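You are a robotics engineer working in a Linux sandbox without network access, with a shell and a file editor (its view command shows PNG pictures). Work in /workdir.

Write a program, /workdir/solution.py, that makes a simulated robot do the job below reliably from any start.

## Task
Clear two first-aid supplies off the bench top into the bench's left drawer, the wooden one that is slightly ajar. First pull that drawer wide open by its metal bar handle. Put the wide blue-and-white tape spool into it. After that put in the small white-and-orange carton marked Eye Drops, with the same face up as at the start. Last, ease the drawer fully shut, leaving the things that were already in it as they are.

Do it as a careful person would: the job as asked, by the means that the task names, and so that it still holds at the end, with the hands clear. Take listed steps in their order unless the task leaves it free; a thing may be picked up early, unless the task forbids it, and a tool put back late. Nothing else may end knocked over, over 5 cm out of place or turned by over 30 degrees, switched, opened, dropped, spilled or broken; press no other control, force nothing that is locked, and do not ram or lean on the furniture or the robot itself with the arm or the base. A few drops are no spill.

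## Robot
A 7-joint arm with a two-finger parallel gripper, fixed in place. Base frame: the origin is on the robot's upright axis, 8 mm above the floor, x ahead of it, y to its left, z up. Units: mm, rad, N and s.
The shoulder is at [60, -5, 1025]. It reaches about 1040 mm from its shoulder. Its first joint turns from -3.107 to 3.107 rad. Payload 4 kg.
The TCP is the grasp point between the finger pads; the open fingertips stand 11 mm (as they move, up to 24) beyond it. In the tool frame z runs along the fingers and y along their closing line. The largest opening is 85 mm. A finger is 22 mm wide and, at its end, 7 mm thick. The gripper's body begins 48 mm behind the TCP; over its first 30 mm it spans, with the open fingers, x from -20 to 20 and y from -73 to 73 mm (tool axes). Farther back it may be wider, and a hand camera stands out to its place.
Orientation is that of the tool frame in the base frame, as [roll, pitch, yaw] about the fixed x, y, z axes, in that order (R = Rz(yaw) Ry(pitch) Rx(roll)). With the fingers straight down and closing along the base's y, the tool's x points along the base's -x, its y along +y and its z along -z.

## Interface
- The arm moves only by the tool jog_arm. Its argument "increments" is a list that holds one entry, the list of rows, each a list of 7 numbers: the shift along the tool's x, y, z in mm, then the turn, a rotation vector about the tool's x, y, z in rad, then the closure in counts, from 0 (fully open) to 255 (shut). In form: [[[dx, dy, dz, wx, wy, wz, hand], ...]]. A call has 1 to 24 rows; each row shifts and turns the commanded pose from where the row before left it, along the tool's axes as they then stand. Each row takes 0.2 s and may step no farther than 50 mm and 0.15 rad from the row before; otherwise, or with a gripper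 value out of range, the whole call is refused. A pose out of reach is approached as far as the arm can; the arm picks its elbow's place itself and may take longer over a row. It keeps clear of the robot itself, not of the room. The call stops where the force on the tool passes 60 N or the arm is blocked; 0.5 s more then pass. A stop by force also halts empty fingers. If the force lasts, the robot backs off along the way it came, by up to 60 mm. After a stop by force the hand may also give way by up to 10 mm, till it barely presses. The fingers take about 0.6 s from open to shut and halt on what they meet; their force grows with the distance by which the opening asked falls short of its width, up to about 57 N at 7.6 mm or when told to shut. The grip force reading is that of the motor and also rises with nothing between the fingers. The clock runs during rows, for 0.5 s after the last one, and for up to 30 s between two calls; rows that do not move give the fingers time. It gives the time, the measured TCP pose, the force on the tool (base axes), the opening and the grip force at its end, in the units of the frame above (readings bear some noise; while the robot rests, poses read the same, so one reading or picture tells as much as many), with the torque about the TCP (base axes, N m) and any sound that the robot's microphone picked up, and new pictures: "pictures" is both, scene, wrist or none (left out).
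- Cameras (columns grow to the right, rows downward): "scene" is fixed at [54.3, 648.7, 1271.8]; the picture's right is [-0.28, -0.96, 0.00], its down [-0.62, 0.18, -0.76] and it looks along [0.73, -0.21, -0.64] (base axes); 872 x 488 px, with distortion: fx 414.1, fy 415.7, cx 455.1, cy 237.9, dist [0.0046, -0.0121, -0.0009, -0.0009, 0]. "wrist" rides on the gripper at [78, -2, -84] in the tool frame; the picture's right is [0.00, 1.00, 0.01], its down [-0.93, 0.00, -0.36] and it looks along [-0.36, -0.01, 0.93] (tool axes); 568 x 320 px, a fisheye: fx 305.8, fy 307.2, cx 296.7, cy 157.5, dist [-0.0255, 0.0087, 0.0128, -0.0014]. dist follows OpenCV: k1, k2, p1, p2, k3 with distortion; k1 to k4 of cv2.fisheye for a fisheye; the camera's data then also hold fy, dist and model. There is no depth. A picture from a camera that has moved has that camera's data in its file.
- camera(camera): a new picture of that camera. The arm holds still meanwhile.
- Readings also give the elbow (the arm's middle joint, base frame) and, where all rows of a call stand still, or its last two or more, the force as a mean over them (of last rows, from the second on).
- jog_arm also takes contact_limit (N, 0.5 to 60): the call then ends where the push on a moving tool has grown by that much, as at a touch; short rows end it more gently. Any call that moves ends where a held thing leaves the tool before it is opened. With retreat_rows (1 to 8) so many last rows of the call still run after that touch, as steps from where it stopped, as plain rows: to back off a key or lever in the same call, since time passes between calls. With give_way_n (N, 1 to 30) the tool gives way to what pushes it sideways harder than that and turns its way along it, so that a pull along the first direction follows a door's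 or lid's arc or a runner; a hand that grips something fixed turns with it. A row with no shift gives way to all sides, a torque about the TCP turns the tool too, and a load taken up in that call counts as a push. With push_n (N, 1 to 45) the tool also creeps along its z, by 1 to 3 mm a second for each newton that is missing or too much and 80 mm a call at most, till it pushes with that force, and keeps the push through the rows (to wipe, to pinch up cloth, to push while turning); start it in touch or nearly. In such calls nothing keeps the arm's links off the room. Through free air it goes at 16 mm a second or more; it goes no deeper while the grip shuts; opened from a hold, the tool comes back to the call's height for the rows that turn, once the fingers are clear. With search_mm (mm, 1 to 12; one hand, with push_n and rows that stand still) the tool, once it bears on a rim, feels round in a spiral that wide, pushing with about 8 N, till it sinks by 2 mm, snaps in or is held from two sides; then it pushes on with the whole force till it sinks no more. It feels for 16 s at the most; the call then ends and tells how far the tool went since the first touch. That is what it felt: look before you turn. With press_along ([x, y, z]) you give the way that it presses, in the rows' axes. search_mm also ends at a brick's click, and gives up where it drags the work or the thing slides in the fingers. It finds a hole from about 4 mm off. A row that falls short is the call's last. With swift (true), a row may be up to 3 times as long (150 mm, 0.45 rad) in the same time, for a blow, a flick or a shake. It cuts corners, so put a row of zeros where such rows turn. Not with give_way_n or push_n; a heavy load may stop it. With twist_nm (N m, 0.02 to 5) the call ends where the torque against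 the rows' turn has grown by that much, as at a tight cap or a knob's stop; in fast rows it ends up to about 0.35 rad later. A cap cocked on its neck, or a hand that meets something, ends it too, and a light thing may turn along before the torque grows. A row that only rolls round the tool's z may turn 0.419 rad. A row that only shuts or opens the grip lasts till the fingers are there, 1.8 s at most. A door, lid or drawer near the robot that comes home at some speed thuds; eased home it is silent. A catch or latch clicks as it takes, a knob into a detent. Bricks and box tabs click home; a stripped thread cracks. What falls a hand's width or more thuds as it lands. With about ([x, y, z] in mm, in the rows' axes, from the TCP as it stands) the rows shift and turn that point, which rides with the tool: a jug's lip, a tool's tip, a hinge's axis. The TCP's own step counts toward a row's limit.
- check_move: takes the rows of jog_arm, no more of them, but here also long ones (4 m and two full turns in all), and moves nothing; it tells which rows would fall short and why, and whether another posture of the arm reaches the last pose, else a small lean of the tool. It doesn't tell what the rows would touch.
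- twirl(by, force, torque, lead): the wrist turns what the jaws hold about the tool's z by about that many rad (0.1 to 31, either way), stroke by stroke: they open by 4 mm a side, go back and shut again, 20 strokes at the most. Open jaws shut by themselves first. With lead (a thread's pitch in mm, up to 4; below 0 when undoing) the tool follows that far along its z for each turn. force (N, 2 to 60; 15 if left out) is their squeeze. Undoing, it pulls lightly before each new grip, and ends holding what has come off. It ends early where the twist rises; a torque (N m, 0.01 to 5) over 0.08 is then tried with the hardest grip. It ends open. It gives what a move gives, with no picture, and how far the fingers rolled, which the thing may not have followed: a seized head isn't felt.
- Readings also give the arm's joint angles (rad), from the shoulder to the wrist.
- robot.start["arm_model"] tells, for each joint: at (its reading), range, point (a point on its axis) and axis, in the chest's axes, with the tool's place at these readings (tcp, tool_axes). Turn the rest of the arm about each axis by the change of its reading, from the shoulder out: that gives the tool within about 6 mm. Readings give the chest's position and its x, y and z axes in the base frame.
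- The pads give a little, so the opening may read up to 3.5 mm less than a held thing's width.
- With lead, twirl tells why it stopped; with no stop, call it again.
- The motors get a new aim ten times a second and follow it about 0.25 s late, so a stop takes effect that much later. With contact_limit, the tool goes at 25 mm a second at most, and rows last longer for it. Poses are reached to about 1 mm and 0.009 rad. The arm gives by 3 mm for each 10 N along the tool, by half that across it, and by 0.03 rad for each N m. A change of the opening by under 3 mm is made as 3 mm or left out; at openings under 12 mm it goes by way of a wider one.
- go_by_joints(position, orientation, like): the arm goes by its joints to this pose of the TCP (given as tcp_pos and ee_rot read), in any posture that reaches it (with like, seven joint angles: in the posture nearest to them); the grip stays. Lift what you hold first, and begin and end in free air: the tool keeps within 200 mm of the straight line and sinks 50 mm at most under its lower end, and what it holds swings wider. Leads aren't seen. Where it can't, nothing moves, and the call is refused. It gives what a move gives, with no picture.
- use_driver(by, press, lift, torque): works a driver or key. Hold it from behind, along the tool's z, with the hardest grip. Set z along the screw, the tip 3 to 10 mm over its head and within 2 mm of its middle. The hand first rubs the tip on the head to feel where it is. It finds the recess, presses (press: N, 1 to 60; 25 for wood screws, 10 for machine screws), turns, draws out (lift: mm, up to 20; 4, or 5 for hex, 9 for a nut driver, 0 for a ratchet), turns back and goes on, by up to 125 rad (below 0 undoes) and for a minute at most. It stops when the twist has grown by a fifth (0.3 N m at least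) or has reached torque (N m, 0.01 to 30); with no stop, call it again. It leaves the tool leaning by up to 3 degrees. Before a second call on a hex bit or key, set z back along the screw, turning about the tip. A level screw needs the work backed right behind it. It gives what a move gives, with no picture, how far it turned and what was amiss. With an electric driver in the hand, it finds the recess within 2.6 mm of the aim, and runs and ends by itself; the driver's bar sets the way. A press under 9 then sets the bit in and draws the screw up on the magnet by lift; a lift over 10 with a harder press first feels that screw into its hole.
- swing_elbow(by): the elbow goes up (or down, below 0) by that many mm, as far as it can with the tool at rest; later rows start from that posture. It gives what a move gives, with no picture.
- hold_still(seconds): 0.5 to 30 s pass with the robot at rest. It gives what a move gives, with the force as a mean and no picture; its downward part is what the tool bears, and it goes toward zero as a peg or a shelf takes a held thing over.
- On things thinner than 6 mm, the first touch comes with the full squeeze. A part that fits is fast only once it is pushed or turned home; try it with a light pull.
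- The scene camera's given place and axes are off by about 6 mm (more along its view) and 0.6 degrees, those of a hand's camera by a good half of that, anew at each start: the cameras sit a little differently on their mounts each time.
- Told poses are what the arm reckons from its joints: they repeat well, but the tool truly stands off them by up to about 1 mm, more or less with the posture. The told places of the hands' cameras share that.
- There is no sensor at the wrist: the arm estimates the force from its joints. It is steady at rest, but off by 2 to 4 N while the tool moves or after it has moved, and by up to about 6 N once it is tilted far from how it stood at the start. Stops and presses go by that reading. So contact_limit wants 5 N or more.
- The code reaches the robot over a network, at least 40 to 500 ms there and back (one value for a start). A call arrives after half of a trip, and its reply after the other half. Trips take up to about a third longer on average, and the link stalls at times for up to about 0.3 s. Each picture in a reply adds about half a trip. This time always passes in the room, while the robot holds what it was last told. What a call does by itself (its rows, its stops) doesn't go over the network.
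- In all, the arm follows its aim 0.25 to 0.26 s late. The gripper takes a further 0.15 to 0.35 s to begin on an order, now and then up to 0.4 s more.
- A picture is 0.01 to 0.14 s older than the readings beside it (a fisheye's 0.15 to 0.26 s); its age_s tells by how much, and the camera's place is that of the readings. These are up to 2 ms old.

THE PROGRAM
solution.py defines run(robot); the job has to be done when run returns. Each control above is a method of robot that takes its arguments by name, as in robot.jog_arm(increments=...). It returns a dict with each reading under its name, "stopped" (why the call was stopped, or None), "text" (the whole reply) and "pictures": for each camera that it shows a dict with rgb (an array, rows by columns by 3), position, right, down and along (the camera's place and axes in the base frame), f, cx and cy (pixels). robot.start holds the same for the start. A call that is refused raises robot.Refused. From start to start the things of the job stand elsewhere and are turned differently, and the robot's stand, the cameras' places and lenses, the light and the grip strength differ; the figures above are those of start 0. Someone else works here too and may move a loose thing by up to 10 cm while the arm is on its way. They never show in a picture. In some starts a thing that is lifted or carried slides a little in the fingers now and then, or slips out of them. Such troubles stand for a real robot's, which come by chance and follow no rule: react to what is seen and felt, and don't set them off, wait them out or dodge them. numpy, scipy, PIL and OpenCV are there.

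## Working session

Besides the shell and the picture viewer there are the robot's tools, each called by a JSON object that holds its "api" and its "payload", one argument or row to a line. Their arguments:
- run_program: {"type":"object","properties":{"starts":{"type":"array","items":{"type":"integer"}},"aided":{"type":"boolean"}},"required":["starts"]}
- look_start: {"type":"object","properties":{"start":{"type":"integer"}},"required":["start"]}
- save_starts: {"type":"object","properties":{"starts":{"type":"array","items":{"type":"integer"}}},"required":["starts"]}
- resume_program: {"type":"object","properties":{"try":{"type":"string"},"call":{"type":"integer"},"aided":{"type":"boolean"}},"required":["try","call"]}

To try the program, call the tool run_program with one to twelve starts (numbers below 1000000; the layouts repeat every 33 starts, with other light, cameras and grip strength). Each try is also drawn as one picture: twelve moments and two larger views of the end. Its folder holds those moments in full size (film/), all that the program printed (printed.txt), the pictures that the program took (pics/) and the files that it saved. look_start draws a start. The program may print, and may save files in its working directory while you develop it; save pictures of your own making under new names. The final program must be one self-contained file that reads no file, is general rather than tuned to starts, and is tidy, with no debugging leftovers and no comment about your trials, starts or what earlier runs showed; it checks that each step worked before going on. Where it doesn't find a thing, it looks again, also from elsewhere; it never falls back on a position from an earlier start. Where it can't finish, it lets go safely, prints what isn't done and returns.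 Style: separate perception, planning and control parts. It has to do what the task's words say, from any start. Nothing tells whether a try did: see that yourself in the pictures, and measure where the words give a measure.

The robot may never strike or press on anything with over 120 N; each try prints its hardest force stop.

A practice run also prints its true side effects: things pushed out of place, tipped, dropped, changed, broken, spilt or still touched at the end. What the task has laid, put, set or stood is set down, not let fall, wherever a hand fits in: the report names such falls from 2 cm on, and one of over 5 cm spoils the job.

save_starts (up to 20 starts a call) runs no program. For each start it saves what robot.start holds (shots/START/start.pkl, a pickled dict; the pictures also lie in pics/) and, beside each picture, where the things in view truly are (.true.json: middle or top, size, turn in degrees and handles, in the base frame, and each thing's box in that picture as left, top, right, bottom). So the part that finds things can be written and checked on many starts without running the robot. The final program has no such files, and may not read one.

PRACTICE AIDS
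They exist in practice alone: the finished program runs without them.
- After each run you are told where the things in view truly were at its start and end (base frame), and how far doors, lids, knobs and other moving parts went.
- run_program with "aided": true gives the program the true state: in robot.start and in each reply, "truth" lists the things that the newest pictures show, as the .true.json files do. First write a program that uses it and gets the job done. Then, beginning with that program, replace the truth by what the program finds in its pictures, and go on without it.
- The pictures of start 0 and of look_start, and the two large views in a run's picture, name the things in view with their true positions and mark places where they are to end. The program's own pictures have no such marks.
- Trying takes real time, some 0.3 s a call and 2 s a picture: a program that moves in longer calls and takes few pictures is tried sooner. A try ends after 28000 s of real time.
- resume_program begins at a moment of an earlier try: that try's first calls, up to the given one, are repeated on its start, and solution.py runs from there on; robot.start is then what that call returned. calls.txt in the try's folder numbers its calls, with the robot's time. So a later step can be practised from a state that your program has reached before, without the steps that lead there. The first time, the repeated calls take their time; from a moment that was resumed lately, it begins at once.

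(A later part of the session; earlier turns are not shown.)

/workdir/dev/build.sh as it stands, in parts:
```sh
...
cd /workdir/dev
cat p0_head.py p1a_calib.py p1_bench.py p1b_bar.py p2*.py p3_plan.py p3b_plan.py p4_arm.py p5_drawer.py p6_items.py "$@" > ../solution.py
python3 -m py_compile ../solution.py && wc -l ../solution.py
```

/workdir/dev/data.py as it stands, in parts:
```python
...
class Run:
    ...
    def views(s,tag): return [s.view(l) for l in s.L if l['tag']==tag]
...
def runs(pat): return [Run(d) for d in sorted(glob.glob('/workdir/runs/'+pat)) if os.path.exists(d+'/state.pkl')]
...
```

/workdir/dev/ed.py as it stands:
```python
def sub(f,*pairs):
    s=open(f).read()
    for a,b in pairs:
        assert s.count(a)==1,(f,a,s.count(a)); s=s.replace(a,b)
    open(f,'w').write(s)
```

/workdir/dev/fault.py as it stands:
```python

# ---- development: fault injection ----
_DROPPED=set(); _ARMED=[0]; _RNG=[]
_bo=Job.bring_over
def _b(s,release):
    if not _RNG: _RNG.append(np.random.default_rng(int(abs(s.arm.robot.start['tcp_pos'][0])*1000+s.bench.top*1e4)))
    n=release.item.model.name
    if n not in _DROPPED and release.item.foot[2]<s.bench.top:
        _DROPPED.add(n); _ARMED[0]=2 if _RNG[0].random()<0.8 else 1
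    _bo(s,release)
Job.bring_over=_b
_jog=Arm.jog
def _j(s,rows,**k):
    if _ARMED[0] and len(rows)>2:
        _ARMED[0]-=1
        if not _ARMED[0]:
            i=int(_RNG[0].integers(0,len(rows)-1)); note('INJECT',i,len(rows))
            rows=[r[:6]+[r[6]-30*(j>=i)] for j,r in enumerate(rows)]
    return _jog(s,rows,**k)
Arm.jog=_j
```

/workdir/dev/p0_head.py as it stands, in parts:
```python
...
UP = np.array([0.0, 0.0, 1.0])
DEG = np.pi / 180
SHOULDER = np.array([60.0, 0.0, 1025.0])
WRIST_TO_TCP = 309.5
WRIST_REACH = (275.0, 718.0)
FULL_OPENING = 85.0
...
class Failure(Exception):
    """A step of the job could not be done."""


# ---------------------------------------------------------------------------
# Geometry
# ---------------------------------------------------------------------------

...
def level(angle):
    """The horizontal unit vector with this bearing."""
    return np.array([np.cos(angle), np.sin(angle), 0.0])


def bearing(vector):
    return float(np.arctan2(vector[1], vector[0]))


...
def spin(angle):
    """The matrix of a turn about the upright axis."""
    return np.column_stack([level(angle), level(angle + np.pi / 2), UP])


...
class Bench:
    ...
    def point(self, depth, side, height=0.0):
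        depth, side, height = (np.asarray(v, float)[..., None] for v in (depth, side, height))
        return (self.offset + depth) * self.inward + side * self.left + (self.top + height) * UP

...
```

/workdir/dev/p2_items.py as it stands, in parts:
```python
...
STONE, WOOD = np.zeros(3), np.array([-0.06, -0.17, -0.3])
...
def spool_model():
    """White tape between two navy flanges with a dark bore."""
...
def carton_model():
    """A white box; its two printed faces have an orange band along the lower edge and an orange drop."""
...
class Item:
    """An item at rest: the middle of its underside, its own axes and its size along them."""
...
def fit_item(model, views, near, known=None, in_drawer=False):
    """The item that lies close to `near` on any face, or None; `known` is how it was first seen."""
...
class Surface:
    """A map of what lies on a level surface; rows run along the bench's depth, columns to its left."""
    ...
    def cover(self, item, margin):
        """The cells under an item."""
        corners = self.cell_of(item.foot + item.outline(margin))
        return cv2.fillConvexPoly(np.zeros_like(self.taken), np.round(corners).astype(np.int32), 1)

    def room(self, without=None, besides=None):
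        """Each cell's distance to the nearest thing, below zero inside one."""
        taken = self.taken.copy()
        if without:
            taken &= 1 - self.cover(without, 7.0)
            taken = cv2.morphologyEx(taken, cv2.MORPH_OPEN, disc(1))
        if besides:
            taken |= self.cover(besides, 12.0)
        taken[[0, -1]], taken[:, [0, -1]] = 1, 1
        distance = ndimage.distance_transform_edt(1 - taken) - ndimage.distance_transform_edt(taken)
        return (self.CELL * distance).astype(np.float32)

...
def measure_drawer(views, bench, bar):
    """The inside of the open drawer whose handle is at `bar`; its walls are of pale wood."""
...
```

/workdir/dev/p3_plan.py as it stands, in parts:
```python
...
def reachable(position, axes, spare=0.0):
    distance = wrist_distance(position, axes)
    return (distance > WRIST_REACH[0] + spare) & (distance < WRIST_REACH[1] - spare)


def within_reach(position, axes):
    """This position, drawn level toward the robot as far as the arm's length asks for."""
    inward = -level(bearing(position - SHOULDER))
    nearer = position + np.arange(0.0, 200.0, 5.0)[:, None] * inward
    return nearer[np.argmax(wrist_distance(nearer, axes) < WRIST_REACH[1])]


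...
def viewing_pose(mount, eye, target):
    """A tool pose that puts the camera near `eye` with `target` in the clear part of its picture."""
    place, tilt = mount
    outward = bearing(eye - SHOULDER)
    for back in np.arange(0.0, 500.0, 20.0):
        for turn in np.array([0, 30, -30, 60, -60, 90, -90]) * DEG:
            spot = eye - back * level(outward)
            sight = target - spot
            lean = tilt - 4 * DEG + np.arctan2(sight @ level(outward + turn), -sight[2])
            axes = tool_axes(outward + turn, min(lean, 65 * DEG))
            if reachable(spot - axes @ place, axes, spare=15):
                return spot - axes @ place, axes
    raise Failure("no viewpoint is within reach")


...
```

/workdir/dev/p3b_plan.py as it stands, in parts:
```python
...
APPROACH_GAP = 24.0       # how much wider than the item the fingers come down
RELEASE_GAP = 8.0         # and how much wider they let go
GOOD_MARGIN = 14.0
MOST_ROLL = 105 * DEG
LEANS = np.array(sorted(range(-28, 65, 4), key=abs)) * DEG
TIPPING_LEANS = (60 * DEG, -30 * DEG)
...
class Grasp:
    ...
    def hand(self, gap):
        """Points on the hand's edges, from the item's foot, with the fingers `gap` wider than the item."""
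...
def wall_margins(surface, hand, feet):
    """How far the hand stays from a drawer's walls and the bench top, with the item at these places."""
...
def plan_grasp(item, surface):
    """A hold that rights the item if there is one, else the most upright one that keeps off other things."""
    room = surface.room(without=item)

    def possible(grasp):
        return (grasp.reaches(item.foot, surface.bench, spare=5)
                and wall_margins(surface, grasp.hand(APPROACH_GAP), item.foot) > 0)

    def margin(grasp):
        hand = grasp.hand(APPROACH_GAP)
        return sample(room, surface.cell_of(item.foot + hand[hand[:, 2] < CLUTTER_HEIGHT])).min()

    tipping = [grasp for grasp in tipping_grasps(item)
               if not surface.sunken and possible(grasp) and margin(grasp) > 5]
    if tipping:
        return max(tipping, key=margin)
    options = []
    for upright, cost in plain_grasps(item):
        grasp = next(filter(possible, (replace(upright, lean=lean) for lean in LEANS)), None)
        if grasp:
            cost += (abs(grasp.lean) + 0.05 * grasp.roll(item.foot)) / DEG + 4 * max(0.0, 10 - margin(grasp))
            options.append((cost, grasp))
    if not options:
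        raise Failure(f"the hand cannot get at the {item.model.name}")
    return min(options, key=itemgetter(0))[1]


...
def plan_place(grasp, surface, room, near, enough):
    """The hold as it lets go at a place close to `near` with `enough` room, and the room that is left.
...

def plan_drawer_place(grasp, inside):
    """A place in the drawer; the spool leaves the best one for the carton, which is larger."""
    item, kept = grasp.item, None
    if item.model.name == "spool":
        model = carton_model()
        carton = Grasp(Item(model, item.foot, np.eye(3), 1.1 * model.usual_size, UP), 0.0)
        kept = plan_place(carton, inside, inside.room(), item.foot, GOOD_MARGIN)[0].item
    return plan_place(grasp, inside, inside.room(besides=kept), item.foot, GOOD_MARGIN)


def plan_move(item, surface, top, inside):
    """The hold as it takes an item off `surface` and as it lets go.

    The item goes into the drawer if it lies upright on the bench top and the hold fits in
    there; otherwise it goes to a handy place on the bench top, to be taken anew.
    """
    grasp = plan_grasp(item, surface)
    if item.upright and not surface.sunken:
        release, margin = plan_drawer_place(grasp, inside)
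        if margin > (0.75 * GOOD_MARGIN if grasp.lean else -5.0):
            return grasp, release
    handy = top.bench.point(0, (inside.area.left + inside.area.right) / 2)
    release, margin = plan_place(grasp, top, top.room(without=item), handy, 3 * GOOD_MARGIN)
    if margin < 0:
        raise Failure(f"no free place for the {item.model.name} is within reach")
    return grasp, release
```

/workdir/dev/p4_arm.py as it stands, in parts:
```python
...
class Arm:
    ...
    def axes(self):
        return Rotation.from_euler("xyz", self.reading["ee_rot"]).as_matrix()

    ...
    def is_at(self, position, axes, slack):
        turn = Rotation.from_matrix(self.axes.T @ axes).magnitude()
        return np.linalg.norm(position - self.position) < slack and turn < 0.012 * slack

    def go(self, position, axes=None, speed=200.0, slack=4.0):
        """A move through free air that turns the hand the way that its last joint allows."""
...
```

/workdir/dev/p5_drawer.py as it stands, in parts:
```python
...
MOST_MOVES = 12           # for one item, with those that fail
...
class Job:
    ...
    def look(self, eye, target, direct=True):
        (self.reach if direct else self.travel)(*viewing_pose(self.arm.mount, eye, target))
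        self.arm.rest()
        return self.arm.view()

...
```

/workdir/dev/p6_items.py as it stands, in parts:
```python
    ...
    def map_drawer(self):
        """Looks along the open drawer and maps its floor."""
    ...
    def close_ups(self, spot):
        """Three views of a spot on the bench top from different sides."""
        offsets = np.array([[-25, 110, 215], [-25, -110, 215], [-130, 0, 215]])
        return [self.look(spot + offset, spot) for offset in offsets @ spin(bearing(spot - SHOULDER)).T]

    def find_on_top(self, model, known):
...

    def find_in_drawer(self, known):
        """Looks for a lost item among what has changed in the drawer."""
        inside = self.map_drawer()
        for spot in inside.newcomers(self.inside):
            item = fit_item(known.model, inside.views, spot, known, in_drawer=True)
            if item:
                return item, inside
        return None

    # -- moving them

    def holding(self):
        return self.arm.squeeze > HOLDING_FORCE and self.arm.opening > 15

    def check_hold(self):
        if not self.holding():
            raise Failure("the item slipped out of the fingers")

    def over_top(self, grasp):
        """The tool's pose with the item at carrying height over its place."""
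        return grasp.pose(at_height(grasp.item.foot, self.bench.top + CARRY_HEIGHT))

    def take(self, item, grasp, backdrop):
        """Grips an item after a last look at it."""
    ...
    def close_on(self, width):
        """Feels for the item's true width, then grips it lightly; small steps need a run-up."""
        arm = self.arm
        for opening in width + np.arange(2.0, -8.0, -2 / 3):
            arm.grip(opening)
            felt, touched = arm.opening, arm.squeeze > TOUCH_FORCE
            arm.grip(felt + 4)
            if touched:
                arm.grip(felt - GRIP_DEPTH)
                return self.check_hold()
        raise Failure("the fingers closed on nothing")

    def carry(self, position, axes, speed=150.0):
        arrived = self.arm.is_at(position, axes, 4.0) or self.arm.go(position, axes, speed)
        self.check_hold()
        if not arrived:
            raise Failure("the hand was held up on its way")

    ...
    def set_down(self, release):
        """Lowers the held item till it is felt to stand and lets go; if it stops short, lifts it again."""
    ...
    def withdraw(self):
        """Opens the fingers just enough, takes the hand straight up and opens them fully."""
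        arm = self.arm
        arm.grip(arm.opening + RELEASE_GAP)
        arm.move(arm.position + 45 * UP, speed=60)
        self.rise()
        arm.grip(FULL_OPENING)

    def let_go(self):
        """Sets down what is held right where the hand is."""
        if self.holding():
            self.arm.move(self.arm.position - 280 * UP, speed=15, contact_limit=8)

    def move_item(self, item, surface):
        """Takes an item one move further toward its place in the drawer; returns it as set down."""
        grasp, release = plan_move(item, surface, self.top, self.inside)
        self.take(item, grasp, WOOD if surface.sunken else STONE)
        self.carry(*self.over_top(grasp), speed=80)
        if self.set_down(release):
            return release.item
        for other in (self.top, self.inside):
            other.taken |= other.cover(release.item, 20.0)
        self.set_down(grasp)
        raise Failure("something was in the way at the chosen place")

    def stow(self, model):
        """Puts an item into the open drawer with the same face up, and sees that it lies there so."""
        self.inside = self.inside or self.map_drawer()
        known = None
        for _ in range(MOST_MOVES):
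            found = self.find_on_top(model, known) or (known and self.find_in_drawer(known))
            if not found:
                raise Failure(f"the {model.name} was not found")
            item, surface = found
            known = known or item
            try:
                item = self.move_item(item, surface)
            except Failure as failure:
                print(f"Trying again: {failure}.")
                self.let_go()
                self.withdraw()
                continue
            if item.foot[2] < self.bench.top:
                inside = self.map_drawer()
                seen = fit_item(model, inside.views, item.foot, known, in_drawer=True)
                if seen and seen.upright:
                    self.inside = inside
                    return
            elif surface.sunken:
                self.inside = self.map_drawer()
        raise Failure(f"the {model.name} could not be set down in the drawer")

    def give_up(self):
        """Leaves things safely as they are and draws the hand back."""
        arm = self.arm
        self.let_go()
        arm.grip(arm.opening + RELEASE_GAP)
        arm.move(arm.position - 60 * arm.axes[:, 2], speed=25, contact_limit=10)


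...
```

View /workdir/pics/b.png

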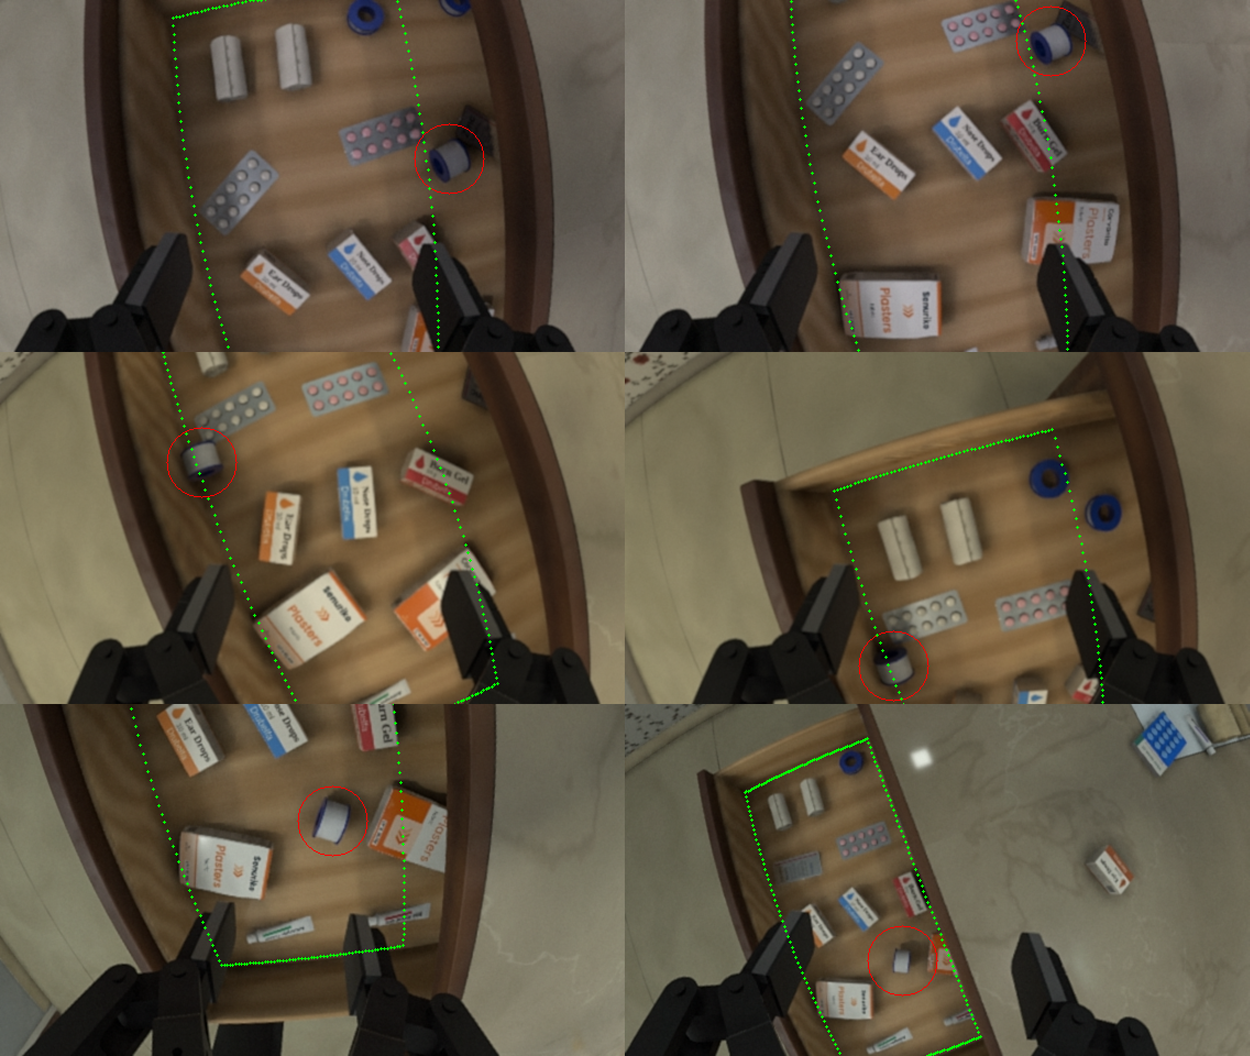

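```bash
cd /workdir/runs && grep -B14 -m1 "FAIL find_on_top" 041_start45/trace.txt | cut -c1-260; python3 - <<'EOF'
import pickle,glob
s=pickle.load(open(sorted(glob.glob('/workdir/shots/*/start.pkl'))[0],'rb'))
m=s['arm_model']; print([j['range'] for j in (m['joints'] if 'joints' in m else m)])
EOF
grep -h "spot_items" 041_start44/trace.txt | head -5 | cut -c1-200
```

```text
    jog 6  t 322.4 [940.6, -179.4, 812.3] F [-0.8, -1.1, 1.2] w 85.3 0.0 q [ 2.6 -1.6  1.6  0.8  2.   0.9 -0.6]  
    jog 1  t 323.3 [940.7, -180.1, 813.6] F [-1.5, -0.5, 0.7] w 85.3 0.1 q [ 2.6 -1.6  1.6  0.8  2.   0.9 -0.6]  
   pic 60 find_on_top wrist
    jog 3  t 324.7 [929.4, -76.3, 816.5] F [0.0, -1.4, -1.0] w 85.3 0.0 q [ 2.5 -1.6  1.6  1.2  2.4  0.8 -1.1]  
    jog 1  t 325.5 [929.3, -75.5, 816.2] F [0.0, -0.9, 0.4] w 85.3 0.2 q [ 2.5 -1.6  1.6  1.2  2.4  0.8 -1.1]  
   pic 61 find_on_top wrist
   refine spool foot[1094.6 -117.8  711.8] up[0 0 1] yaw0 size[81.8 81.8 18.5] top[0 0 1] like 0.62
<< fit_item None
    jog 13  t 330.8 [884.0, 303.0, 813.9] F [1.8, -1.6, -0.6] w 85.3 0.2 q [ 3.1 -1.6  1.5  1.   2.1  0.9 -0.8]  ['out of reach, approached as far as the arm can: row 11 (row 11: joint 1 at its end (1 is at the shoulder); short by 27.0 mm and 0.035 rad)']
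    jog 1  t 331.7 [884.2, 302.6, 814.2] F [1.7, -1.6, -0.5] w 85.3 0.0 q [ 3.1 -1.6  1.5  1.   2.1  0.9 -0.8]  
    jog 6  t 332.5 [884.3, 302.7, 814.0] F [0.3, -0.1, 1.3] w 85.3 0.0 q [ 3.1 -1.6  1.6  1.   2.1  0.9 -0.8]  ['out of reach, approached as far as the arm can: row 1 (row 1: joint 1 at its end (1 is at the shoulder); short by 16.0 mm and 0.017 rad)']
    jog 1  t 333.3 [884.2, 302.9, 813.7] F [0.3, -0.1, 1.3] w 85.3 0.0 q [ 3.1 -1.6  1.6  1.   2.1  0.9 -0.8]  
    jog 8  t 334.1 [883.7, 303.9, 813.8] F [0.7, 0.0, 1.4] w 85.3 0.1 q [ 3.1 -1.6  1.6  1.   2.1  0.9 -0.8]  ['out of reach, approached as far as the arm can: row 1 (row 1: joint 1 at its end (1 is at the shoulder); short by 12.0 mm and 0.017 rad)']
    jog 1  t 335.0 [883.7, 303.9, 813.8] F [0.7, 0.0, 1.5] w 85.3 0.2 q [ 3.1 -1.6  1.6  1.   2.1  0.9 -0.8]  
<< FAIL find_on_top the hand did not get to [873.0, 403.0, 814.0]
<< spot_items [array([896.6, 11.1, 756. ]), array([ 579.9, -120.2, 756. ]), array([ 599.2, -512.9, 756. ])]
<< spot_items [array([ 578.4, -118.8, 756. ]), array([ 597.7, -508.7, 756. ]), array([940.2, 342.4, 756. ])]
<< spot_items [array([ 587.6, -299.6, 756. ]), array([1281.2, 180.2, 756. ]), array([1026. , 32.6, 756. ])]
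<< spot_items [array([1277.8, 197. , 756. ]), array([ 573.4, -502.5, 756. ]), array([1162.9, 205.8, 756. ])]
<< spot_items [array([ 578.4, -118.8, 756. ]), array([ 597.8, -511.5, 756. ]), array([940.2, 342.4, 756. ])]Traceback (most recent call last):
  File "<stdin>", line 3, in <module>
TypeError: string indices must be integers, not 'str'
```

```bash
cd /workdir/runs && sed -n '/INJECT/,$p' 041_start45/trace.txt | grep " t \|!!" | grep -v "jog 1 " | sed 's/F \[[^]]*\] w [0-9.]* [0-9.]*//' | cut -c1-130 | head -52; python3 - <<'EOF'
import pickle,glob
s=pickle.load(open(sorted(glob.glob('/workdir/shots/*/start.pkl'))[0],'rb'))
print(str(s['arm_model'])[:1500])
EOF
```

```text
    jog 5  t 164.0 [603.0, 194.9, 789.9]  q [ 0.3  0.9 -0.1  1.3  0.1  0.9  0. ]  ['heard: thud']
    jog 4  t 166.7 [602.9, 195.8, 835.5]  q [ 0.3  0.8 -0.1  1.3  0.1  1.   0. ]  
    go_   t 170.2 [859.1, 145.0, 981.9]  q [ 0.3  0.9  0.3  0.8 -0.3  0.9  0.1]  
    go_   t 175.1 [710.9, 18.5, 980.9]  q [-0.2  0.6 -0.4  1.6  0.5  0.5 -0.4]  
    go_   t 178.9 [563.9, -108.1, 980.0]  q [-0.7  0.3 -0.6  2.   0.6  0.3 -0.5]  
    jog 10  t 183.7 [488.3, -446.3, 818.5]  q [-0.9  0.7 -0.2  1.7  0.6  0.2 -0.6]  
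    jog 6  t 186.5 [317.2, -564.9, 818.7]  q [-1.3  0.7 -0.2  1.7  0.6  0.2 -0.6]  
    jog 5  t 189.7 [377.2, -465.2, 816.4]  q [-0.7  0.9  0.3  2.3  0.1 -1.  -0.3]  
    jog 20  t 197.8 [963.5, 27.4, 814.5]  q [ 0.1  1.2  0.1  0.7 -0.1  0.4  0.1]  
    jog 6  t 201.4 [948.1, -176.7, 813.9]  q [-0.2  1.2  0.1  0.7 -0.2  0.4  0.1]  
    jog 3  t 205.2 [935.4, -74.8, 817.2]  q [-0.1  1.2 -0.   1.1 -0.1 -0.2  0.2]  
    jog 10  t 211.8 [901.4, 292.3, 813.3]  q [ 0.4  1.2  0.1  0.8 -0.2  0.3  0.1]  
    jog 6  t 214.6 [945.5, 92.3, 813.3]  q [ 0.1  1.2  0.1  0.8 -0.2  0.3  0.1]  
    jog 3  t 217.7 [903.5, 186.4, 815.5]  q [ 0.2  1.1 -0.1  1.2 -0.1 -0.2  0.2]  
    go_   t 229.4 [548.1, -307.4, 980.1]  q [-0.9  0.4 -0.5  1.9  0.6  0.3 -0.6]  
    go_   t 235.1 [768.5, -116.5, 980.3]  q [ 0.   0.7  0.3  1.4 -0.4  0.6  0.3]  
    go_   t 239.4 [932.5, 70.4, 978.3]  q [ 0.2  1.   0.3  0.8 -0.3  0.6  0.2]  
    jog 5  t 243.0 [1027.4, 112.0, 811.5]  q [ 0.1  1.4 -0.   0.6 -0.4 -0.   0.4]  
    jog 5  t 247.4 [1032.0, -75.7, 819.6]  q [-0.1  1.4 -0.   0.6 -0.3 -0.   0.3]  
    jog 3  t 250.5 [1024.9, 16.8, 820.0]  q [-0.   1.4 -0.1  0.7 -0.3 -0.1  0.4]  
    jog 2  t 256.4 [1023.4, 87.1, 820.4]  q [ 0.1  1.4 -0.1  0.7 -0.3 -0.1  0.4]  
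    jog 5  t 260.0 [1025.4, -82.2, 821.5]  q [-0.1  1.4 -0.1  0.7 -0.3 -0.1  0.3]  
    jog 3  t 262.3 [1037.9, 3.1, 820.5]  q [ 0.   1.4 -0.   0.6 -0.3 -0.   0.3]  
    jog 3  t 266.3 [963.3, 15.7, 813.8]  q [ 0.1  1.2  0.2  0.8 -0.4  0.4  0.2]  
    jog 6  t 269.2 [943.6, -189.3, 813.6]  q [-0.1  1.2  0.2  0.7 -0.4  0.4  0.2]  
    jog 3  t 272.2 [933.3, -85.6, 814.9]  q [-0.2  1.2 -0.1  1.1 -0.4 -0.2  0.5]  
    go_   t 281.3 [842.2, 298.6, 979.9]  q [ 0.5  1.   0.3  0.7 -0.3  0.8  0.1]  
    go_   t 285.8 [703.7, 168.1, 981.8]  q [ 0.1  0.6 -0.3  1.5  0.3  0.6 -0.2]  
    go_   t 290.0 [540.7, 30.1, 981.2]  q [-0.4  0.2 -0.5  2.1  0.4  0.3 -0.4]  
    go_   t 296.9 [371.4, -116.4, 981.6]  q [ 0.8 -0.4  1.2  2.4  0.2  0.5  0.5]  
    jog 10  t 301.6 [488.5, -443.2, 817.9]  q [ 2.1 -0.7  2.9  1.7  0.5  0.2 -0.4]  
    jog 6  t 304.6 [313.6, -560.3, 819.2]  q [ 1.8 -0.7  3.   1.8  0.5  0.2 -0.4]  
    jog 5  t 311.1 [374.6, -463.0, 817.0]  q [ 1.3 -1.6  1.8  2.4  2.7  1.5 -1.6]  
    jog 20  t 319.5 [958.9, 24.2, 816.5]  q [ 2.8 -1.6  1.6  0.8  2.   0.9 -0.6]  
    jog 6  t 322.4 [940.6, -179.4, 812.3]  q [ 2.6 -1.6  1.6  0.8  2.   0.9 -0.6]  
    jog 3  t 324.7 [929.4, -76.3, 816.5]  q [ 2.5 -1.6  1.6  1.2  2.4  0.8 -1.1]  
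    jog 13  t 330.8 [884.0, 303.0, 813.9]  q [ 3.1 -1.6  1.5  1.   2.1  0.9 -0.8]  ['out of reach, approached as far as the arm ca
    jog 6  t 332.5 [884.3, 302.7, 814.0]  q [ 3.1 -1.6  1.6  1.   2.1  0.9 -0.8]  ['out of reach, approached as far as the arm can
    jog 8  t 334.1 [883.7, 303.9, 813.8]  q [ 3.1 -1.6  1.6  1.   2.1  0.9 -0.8]  ['out of reach, approached as far as the arm can
    jog 13 {'contact_limit': 10} t 339.0 [843.3, 289.2, 855.1]  q [ 3.  -1.5  1.6  1.2  2.1  1.  -0.9]  
{'at': [-0.04643, 0.55484, -0.69028, 1.40045, 0.3543, 1.31092, 2.48308], 'range': [[-3.05433, 3.05433], [-2.19911, 2.19911], [-3.05433, 3.05433], [0.03491, 2.53073], [-3.05433, 3.05433], [-2.04204, 2.04204], [-3.05433, 3.05433]], 'point': [[60.0, 0.0, -128.4], [59.7, -5.4, 0.0], [170.1, -16.9, 178.8], [277.6, -17.0, 359.8], [433.6, 111.6, 308.5], [514.3, 174.6, 281.4], [514.3, 174.8, 113.9]], 'axis': [[0.0, 0.0, 1.0], [0.0465, 0.9989, 0.0], [-0.5262, 0.0245, -0.85], [-0.5048, 0.7954, 0.3354], [-0.7636, -0.5927, 0.2562], [-0.6131, 0.79, 0.0], [-0.0006, -0.0005, 1.0]], 'slides': [False, False, False, False, False, False, False], 'tcp': [514.4, 174.8, -28.1], 'tool_axes': [[-1.0, -0.0015, -0.0006], [-0.0015, 1.0, 0.0005], [0.0006, 0.0005, -1.0]]}
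```

```bash
cd /workdir/dev && python3 - <<'EOF'
from ed import sub
sub('p0_head.py',("WRIST_TO_TCP = 309.5\n","UPPER_ARM, FOREARM, WRIST_TO_TCP = 420.8, 314.3, 309.5\n"))
sub('p3_plan.py',
('''def within_reach(''','''def upper_arm_lean(position, axes):
    """How far the upper arm leans forward with the elbow up; below zero the arm folds over backward."""
    wrist = position - WRIST_TO_TCP * axes[:, 2] - SHOULDER
    span = np.linalg.norm(wrist)
    return (np.arctan2(wrist @ level(bearing(position - SHOULDER)), wrist[2])
            - np.arccos((UPPER_ARM ** 2 + span ** 2 - FOREARM ** 2) / (2 * UPPER_ARM * span)))


def within_reach('''),
("for back in np.arange(0.0, 500.0, 20.0):","for back in sorted(range(-200, 500, 20), key=abs):"),
("""            if reachable(spot - axes @ place, axes, spare=15):
                return spot - axes @ place, axes
""","""            position = spot - axes @ place
            if reachable(position, axes, spare=15) and upper_arm_lean(position, axes) > 0:
                return position, axes
"""))
EOF
cat t_q.py; python3 - <<'EOF'
import glob,re,numpy as np
o=[]
for f in sorted(glob.glob('/workdir/runs/0[2-4]*/trace.txt')):
    Q=[np.array(m.split(),float) for m in re.findall(r' q \[([^\]]*)\]',open(f).read())]
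    if Q:
        Q=np.array(Q); k=Q[:,1].argmin()
        if Q[k,1]<0.1: o.append('%s:%.1f@%d'%(f.split('/')[3],Q[k,1],k))
print(*o)
EOF
```

```text
import sys,glob,re,os,numpy as np
np.set_printoptions(precision=1,suppress=True,linewidth=200)
for pat in sys.argv[1:]:
  for d in sorted(glob.glob('/workdir/runs/'+pat+'*')):
    Q=[];st=[];first=None
    for l in open(d+'/trace.txt'):
        if l.startswith('>> '): st.append(l.split()[1])
        m=re.search(r' t ([\d.]+) .* q \[(.*?)\]',l)
        if m and 'stow' in st and 'shut_drawer' not in st:
            q=np.array(m.group(2).split(),float); Q.append(q)
            if first is None and (q[5]<0 or abs(q[4])>1.4): first=(st[-1],m.group(1),q)
    Q=np.array(Q)
    if len(Q): print(os.path.basename(d),'q2max %.1f |q3| %.1f |q5| %.1f q6min %.1f |q7| %.1f'%(Q[:,1].max(),abs(Q[:,2]).max(),abs(Q[:,4]).max(),Q[:,5].min(),abs(Q[:,6]).max()),first or '')
020_start14:0.0@8 020_start16:-0.8@0 027_start16:-0.8@0 034_start35:0.0@8 034_start39:0.0@8 034_start40:-1.2@40 040_start35:0.0@8 040_start39:0.0@8 041_start44:-0.5@162 041_start45:-1.6@170 041_start47:-0.1@8 041_start49:-0.7@0 041_start50:-1.5@169
```

```bash
cd /workdir/runs && grep " t \|!!\|^>> " 034_start40/trace.txt | grep -v "jog 1 " | sed 's/F \[[^]]*\] w [0-9.]* [0-9.]*//' | cut -c1-130 | head -56; grep -l '!! go_by' */trace.txt; grep -B4 -A4 '!! go_by' 040_start39/trace.txt | sed 's/F \[[^]]*\] w [0-9.]* [0-9.]*//' | cut -c1-130
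```

```text
>> open_drawer
>> find_bench
    go_   t 9.1 [374.7, -479.2, 1081.7]  q [-0.9  0.5  0.2  1.2 -0.1  1.3  0.1]  
>> calibrate_camera
    jog 6  t 11.7 [403.5, -712.1, 1069.5]  q [-1.   0.8  0.2  0.8 -0.2  1.   0.1]  
    jog 4  t 15.0 [368.2, -587.6, 1084.5]  q [-1.   0.8  0.2  0.6 -0.2  1.5  0.1]  
    jog 3  t 17.2 [376.7, -482.3, 1079.5]  q [-0.9  0.4  0.2  1.2 -0.1  1.2  0.1]  
    jog 6  t 20.0 [368.7, -275.0, 1072.0]  q [-0.6 -0.1  0.1  1.9  0.   0.8 -0. ]  
>> follow_edge
    jog 10  t 23.8 [719.5, -419.9, 1008.1]  q [-0.6  0.9  0.1  0.7 -0.   1.   0. ]  
>> find_handle
    jog 8  t 27.0 [425.8, -324.3, 935.8]  q [ 0.   0.4  0.5  2.   0.8  0.6 -0.2]  
>> sight_bar
    jog 5  t 28.7 [451.8, -321.5, 764.1]  q [ 0.2  1.   0.7  2.   0.9  0.1 -0.6]  
>> sight_bar
    jog 3  t 30.9 [396.6, -363.8, 698.7]  q [ 0.3  1.4  1.1  2.1  0.8 -0.4 -0.7]  
>> sight_bar
    jog 5  t 33.5 [393.4, -335.6, 650.0]  q [ 0.7  2.   0.9  1.9  0.3  0.1 -1. ]  
>> sight_bar
    jog 3  t 35.6 [394.9, -346.4, 676.5]  q [ 0.5  1.7  1.   2.1  0.5 -0.2 -0.8]  
>> work_handle
>> take_handle
    jog 2  t 39.2 [405.4, -395.1, 652.5]  q [ 0.4  1.8  1.1  2.   0.5 -0.3 -0.8]  
    jog 7 {'contact_limit': 12} t 41.2 [405.5, -424.0, 633.5]  q [ 0.3  1.8  1.1  1.9  0.5 -0.3 -0.8]  
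>> pull_out
>> slide_along
>> slide_drawer
    jog 8 {'contact_limit': 55.0} t 44.6 [404.2, -395.5, 633.8]  q [ 0.4  1.8  1.   2.   0.5 -0.3 -0.8]  
>> slide_drawer
    jog 20 {'contact_limit': 20.0} t 49.2 [399.3, -296.8, 635.3]  q [ 0.5  1.6  0.9  2.1  0.5 -0.2 -0.8]  
>> slide_drawer
    jog 20 {'contact_limit': 20.0} t 53.8 [394.6, -197.1, 636.6]  q [ 0.6  1.4  0.8  2.2  0.5 -0.1 -0.8]  
>> slide_drawer
    jog 5 {'contact_limit': 20.0} t 55.4 [393.6, -176.3, 637.0]  q [ 0.6  1.4  0.7  2.2  0.5 -0.1 -0.8]  
>> creep_to_stop
>> slide_drawer
    jog 23 {'contact_limit': 12.0} t 60.6 [392.3, -144.5, 637.0]  q [ 0.7  1.4  0.7  2.2  0.5  0.  -0.9]  
>> slide_drawer
    jog 23 {'contact_limit': 11.3} t 66.0 [390.8, -119.3, 637.1]  q [ 0.7  1.3  0.6  2.1  0.5  0.1 -0.9] stopped in row 23: TOUCH 
>> slide_drawer
    jog 23 {'contact_limit': 24.0} t 68.7 [390.8, -119.2, 637.2]  q [ 0.7  1.3  0.6  2.1  0.5  0.1 -0.9] stopped in row 10: TOUCH 
>> leave_handle
    jog 3  t 71.1 [389.4, -95.8, 664.8]  q [ 0.8  1.2  0.6  2.2  0.5  0.1 -0.9]  
    jog 7  t 73.1 [390.1, -96.2, 824.4]  q [ 0.8  0.7  0.7  2.2  0.5  0.5 -0.7]  
    jog 2  t 74.1 [390.7, -96.0, 864.4]  q [ 0.8  0.6  0.7  2.2  0.5  0.6 -0.6]  
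    jog 6  t 78.2 [365.7, -297.5, 972.2]  q [ 0.4  0.3  0.9  2.2  0.8  0.6 -0.1]  
    go_   t 83.4 [364.1, -297.9, 972.0]  q [-1.   0.2 -0.3  2.   0.1  0.7 -0.1]  
>> stow
>> map_drawer
    go_   t 88.6 [123.5, -333.2, 864.7]  q [ 0.5 -1.1  1.5  2.2  1.1  1.1  0.2]  
    jog 2  t 89.8 [123.8, -333.1, 792.2]  q [ 0.6 -1.2  1.7  2.3  1.3  1.   0.1]  
    jog 3  t 92.2 [240.7, -316.1, 792.2]  q [ 1.  -1.1  1.8  2.4  1.6  0.9 -0.8]  
    jog 4  t 94.6 [365.7, -297.3, 792.3]  q [ 1.5 -1.1  1.8  2.3  1.7  1.  -1.4]  
    jog 3  t 97.5 [474.4, -299.4, 792.9]  q [ 1.7 -1.2  1.8  2.   1.6  1.1 -1.2]  
    jog 3  t 101.3 [587.3, -298.5, 792.3]  q [ 2.  -1.2  1.8  1.6  1.5  1.1 -1. ]  
>> find_on_top
031_start30/trace.txt
034_start39/trace.txt
040_start39/trace.txt
041_start47/trace.txt
>> shut_drawer
    jog 1  t 288.0 [356.8, 643.1, 798.1]  q [ 1.1  1.  -0.1  1.2  0.2  0.7 -0.1]  
    jog 2  t 289.0 [357.0, 642.9, 833.0]  q [ 1.1  0.9 -0.1  1.2  0.2  0.7 -0.1]  
    jog 1  t 290.5 [357.0, 642.6, 870.2]  q [ 1.1  0.9 -0.1  1.1  0.1  0.8 -0.1]  
   !! go_by_joints it found no way there; nothing moved
    jog 7  t 293.0 [177.3, 443.6, 874.1]  q [ 1.8  0.6  0.1  1.9  0.8  0.9 -0.6]  
    jog 6  t 295.5 [173.9, 445.8, 668.6]  q [ 1.9  1.1  0.2  1.8  0.9  0.5 -1. ]  
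>> work_handle
>> take_handle
```

```bash
cd /workdir/dev && cat > t_x.py <<'EOF'
from data import *
import collections
o=collections.defaultdict(list)
for d in sorted(glob.glob('/workdir/runs/0[2-4]*/log.pkl')):
    for i,l in enumerate(pickle.load(open(d,'rb'))):
        if i>2 and l['tag'] in('find_bench','map_drawer','find_on_top','follow_edge','calibrate_camera'):
            R=Rotation.from_euler('xyz',l['st']['ee_rot']).as_matrix(); p=np.array(l['st']['tcp_pos'])
            o[l['tag']].append((round(float(upper_arm_lean(p,R)),2),d.split('/')[3],round(l['st']['joint angles'][1],1)))
for k,v in o.items(): print(k,len(v),sorted(set(v))[:9])
EOF
python3 t_x.py 2>&1 | grep -v "Warn\|arccos"
```

```text
calibrate_camera 48 [(0.55, '041_start45', 0.6), (0.71, '041_start44', 0.7), (0.78, '041_start47', 0.8), (0.79, '034_start40', 0.8), (0.79, '041_start49', 0.8), (0.8, '027_start5', 0.8), (0.8, '034_start38', 0.8), (0.8, '034_start39', 0.8), (0.8, '040_start39', 0.8)]
find_bench 144 [(-0.09, '041_start47', -0.1), (-0.05, '034_start40', -0.1), (-0.03, '041_start45', -0.0), (0.04, '020_start14', 0.0), (0.04, '034_start39', 0.0), (0.04, '040_start39', 0.0), (0.05, '034_start35', 0.0), (0.05, '040_start35', 0.0), (0.06, '020_start15', 0.1)]
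follow_edge 50 [(0.16, '034_start38', 0.2), (0.2, '027_start5', 0.2), (0.47, '031_start3', 0.5), (0.47, '040_start36', 0.5), (0.48, '034_start36', 0.5), (0.63, '020_start23', 0.7), (0.63, '031_start23', 0.7), (0.8, '040_start42', 0.8), (0.86, '034_start40', 0.9)]
map_drawer 818 [(0.35, '040_start42', 0.4), (0.4, '028_start28', 0.4), (0.4, '031_start28', 0.4), (0.4, '041_start49', 0.4), (0.41, '020_start16', 0.4), (0.41, '027_start16', 0.4), (0.45, '040_start42', 0.5), (0.46, '020_start14', 0.6), (0.47, '041_start47', 0.6)]
find_on_top 1405 [(-0.17, '041_start44', -0.5), (-0.12, '041_start45', -0.4), (-0.05, '041_start50', -0.5), (-0.05, '041_start50', -0.4), (0.07, '041_start46', 0.1), (0.09, '041_start47', 0.1), (0.1, '041_start48', 0.1), (0.14, '041_start49', 0.1), (0.15, '041_start44', 0.2)]
```

```bash
cd /workdir/dev && python3 - <<'EOF'
from ed import sub
sub('p3_plan.py',("upper_arm_lean(position, axes) > 0:","upper_arm_lean(position, axes) > 3 * DEG:"))
sub('p3b_plan.py',("wall_margins(surface, grasp.hand(APPROACH_GAP), item.foot) > 0)","wall_margins(surface, grasp.hand(APPROACH_GAP), item.foot) > LEAST_MARGIN)"),
("GOOD_MARGIN = 14.0\n","GOOD_MARGIN = 14.0\nLEAST_MARGIN = -5.0       # the maps draw things and walls a little larger than they are\n"),
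("if grasp.lean else -5.0)","if grasp.lean else LEAST_MARGIN)"))
EOF
cat > t_x.py <<'EOF'
from data import *
rng=np.random.default_rng(0)
for n in (44,50,51):
    r=runs('041_start%d'%n)[0]; B=r.bench
    V=r.views('map_drawer')[:5]; a=measure_drawer(V,B,r.bar-r.pulled*B.inward); S=Surface(V,B,a)
    for m,rest in ((spool_model(),(0,0)),(spool_model(),(90,0)),(carton_model(),(0,0))):
        row=[]
        for depth in [a.front+12,a.front+25,a.front+45,-150,-90,-70,-50,-35,-20,0]:
            ok=0
            for k in range(5):
                it=Item(m,B.point(depth,(a.left+a.right)/2+rng.uniform(-200,200),a.floor-B.top),spin(rng.uniform(0,6.3))@Rotation.from_euler('xy',rest,degrees=True).as_matrix(),m.usual_size,UP)
                try: g=plan_grasp(it,S); ok+=1
                except Failure: pass
            row.append('%d:%d'%(depth,ok))
        print(n,m.name,rest,*row)
EOF
time python3 t_x.py
```

```text
44 spool (0, 0) -248:2 -235:1 -215:5 -150:5 -90:5 -70:5 -50:5 -35:4 -20:0 0:0
44 spool (90, 0) -248:2 -235:2 -215:4 -150:5 -90:5 -70:5 -50:5 -35:3 -20:0 0:0
44 carton (0, 0) -248:1 -235:3 -215:5 -150:5 -90:5 -70:5 -50:4 -35:1 -20:0 0:0
50 spool (0, 0) -240:3 -227:5 -207:5 -150:5 -90:5 -70:5 -50:5 -35:5 -20:0 0:0
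50 spool (90, 0) -240:3 -227:1 -207:5 -150:5 -90:5 -70:5 -50:5 -35:5 -20:0 0:0
50 carton (0, 0) -240:1 -227:4 -207:5 -150:5 -90:5 -70:5 -50:5 -35:4 -20:0 0:0
51 spool (0, 0) -237:5 -224:5 -204:5 -150:5 -90:5 -70:5 -50:5 -35:5 -20:0 0:0
51 spool (90, 0) -237:2 -224:5 -204:5 -150:5 -90:5 -70:5 -50:5 -35:5 -20:0 0:0
51 carton (0, 0) -237:4 -224:4 -204:5 -150:5 -90:5 -70:5 -50:5 -35:5 -20:0 0:0
real	1m57.803s
user	1m57.578s
sys	0m0.392s
```

```bash
cd /workdir/dev && python3 - <<'EOF'
from ed import sub
sub('p6_items.py',
('''        offsets = np.array([[-25, 110, 215], [-25, -110, 215], [-130, 0, 215]])
        return [self.look(spot + offset, spot) for offset in offsets @ spin(bearing(spot - SHOULDER)).T]
''','''        offsets = np.array([[-25, 110, 215], [-25, -110, 215], [-130, 0, 215]]) @ spin(bearing(spot - SHOULDER)).T
        return [self.look(spot + offset, spot, direct=count > 0) for count, offset in enumerate(offsets)]
'''),
('''    def find_in_drawer(self, known):''','''    def find_in_drawer(self, model, known):'''),
("fit_item(known.model, inside.views, spot, known, in_drawer=True)","fit_item(model, inside.views, spot, known, in_drawer=True)"),
('''                return item, inside
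        return None
''','''                return item, inside
        return None

    def find(self, model, known):
        """An item and the map of what it lies on; one that was lost is first looked for under the hand."""
        searches = [self.find_on_top]
        if known:
            searches.insert(0 if self.bench.depth(self.arm.position) < 20 else 1, self.find_in_drawer)
        for search in 2 * searches:
            found = search(model, known)
            if found:
                return found
        raise Failure(f"the {model.name} was not found")
'''),
('''        arrived = self.arm.is_at(position, axes, 4.0) or self.arm.go(position, axes, speed)
        self.check_hold()
''','''        self.check_hold()
        arrived = self.arm.is_at(position, axes, 4.0) or self.arm.go(position, axes, speed)
        self.check_hold()
'''))
s=open('p6_items.py').read()
a=s.index("    def move_item"); b=s.index("    def give_up")
s=s[:a]+'''    def move_item(self, item, surface):
        """Takes an item one move further toward its place in the drawer; returns it as set down."""
        grasp, release = plan_move(item, surface, self.top, self.inside)
        self.take(item, grasp, WOOD if surface.sunken else STONE)
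        self.carry(*self.over_top(grasp), speed=80)
        if self.set_down(release):
            return release.item
        for other in (self.top, self.inside):
            other.rule_out(release.item, 20.0)
        self.set_down(grasp)
        raise Failure("something was in the way at the chosen place")

    def stow(self, model):
        """Puts an item into the open drawer with the same face up, and sees that it lies there so."""
        self.inside = self.inside or self.map_drawer()
        known = None
        for _ in range(MOST_MOVES):
            item, surface = self.find(model, known)
            known = known or item
            try:
                moved = self.move_item(item, surface)
            except Failure as failure:
                if isinstance(failure, OutOfReach) and surface.sunken:
                    print(f"Not set down properly: {failure}, which lies in the drawer as it fell.")
                    self.inside = surface
                    return
                print(f"Trying again: {failure}.")
                self.let_go()
                self.withdraw()
                continue
            if surface.sunken:
                self.inside = self.map_drawer()
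                self.inside.rule_out(item, 20.0)
            elif moved.foot[2] < self.bench.top:
                inside = self.map_drawer()
                seen = fit_item(model, inside.views, moved.foot, known, in_drawer=True)
                if seen and seen.upright:
                    self.inside = inside
                    return
        raise Failure(f"the {model.name} could not be set down in the drawer")

'''+s[b:]
open('p6_items.py','w').write(s)
sub('p2_items.py',('''    def room(self, without''','''    def rule_out(self, item, margin):
        """Marks an item's place as one to keep away from."""
        self.taken |= self.cover(item, margin)

    def room(self, without'''))
sub('p0_head.py',('''    """A step of the job could not be done."""
''','''    """A step of the job could not be done."""


class OutOfReach(Failure):
    """There is no hold on an item where it lies."""
'''))
sub('p3b_plan.py',('raise Failure(f"the hand cannot get at','raise OutOfReach(f"the hand cannot get at'))
EOF
python3 - <<'EOF'
import re,glob
# place margins seen so far
for f in sorted(glob.glob('/workdir/runs/041*/trace.txt')):
    print(f.split('/')[3],*['%s%.0f'%(re.search(r'item=(\w)',l).group(1),float(l.split()[-1][:-1])) for l in open(f) if l.startswith('<< plan_place')])
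EOF
```

```text
041_start44 c21 s13
041_start45 c25 s28
041_start46 c28 s20 s84 c28 s23 c27 c84 c28
041_start47 c24 s10 s44 c24 s18 c24 s18 c24 c46 c26
041_start48 c21 s23 s82 c20 s23 c23 c23 c23 c23 c23 c23 c23 c84 c18 c22
041_start49 c28 s16 s84 c28 s16 c29 c28
041_start50 c13 s15
041_start51 c11 s13 s30 c11 s16 c16 c14 c14
```

```bash
cd /workdir/dev && python3 - <<'EOF'
from ed import sub
sub('p3b_plan.py',
('''def plan_drawer_place(grasp, inside):
    """A place in the drawer; the spool leaves the best one for the carton, which is larger."""
''','''def plan_drawer_place(grasp, inside, fallen):
    """A place in the drawer, by preference not where the item has lain `fallen`.

    The spool leaves the best place for the carton, which is larger.
    """
'''),
("""    return plan_place(grasp, inside, inside.room(besides=kept), item.foot, GOOD_MARGIN)
""","""    room = inside.room(besides=kept)
    if fallen:
        room[(inside.cover(fallen, 20.0) > 0) & (room > 0)] /= 10
    return plan_place(grasp, inside, room, item.foot, GOOD_MARGIN)
"""),
("def plan_move(item, surface, top, inside):","def plan_move(item, surface, top, inside, fallen):"),
("plan_drawer_place(grasp, inside)\n","plan_drawer_place(grasp, inside, fallen)\n"))
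sub('p6_items.py',
("def move_item(self, item, surface):","def move_item(self, item, surface, fallen):"),
("self.top, self.inside)\n        self.take","self.top, self.inside, fallen)\n        self.take"),
("        known = None\n","        known = fallen = None\n"),
("self.move_item(item, surface)","self.move_item(item, surface, fallen)"),
("""                self.inside = self.map_drawer()
                self.inside.rule_out(item, 20.0)
""","""                self.inside, fallen = self.map_drawer(), item
"""))
EOF
cat hooks.py fault.py > hf.py; ./build.sh hf.py
```

```text
1695 ../solution.py
```

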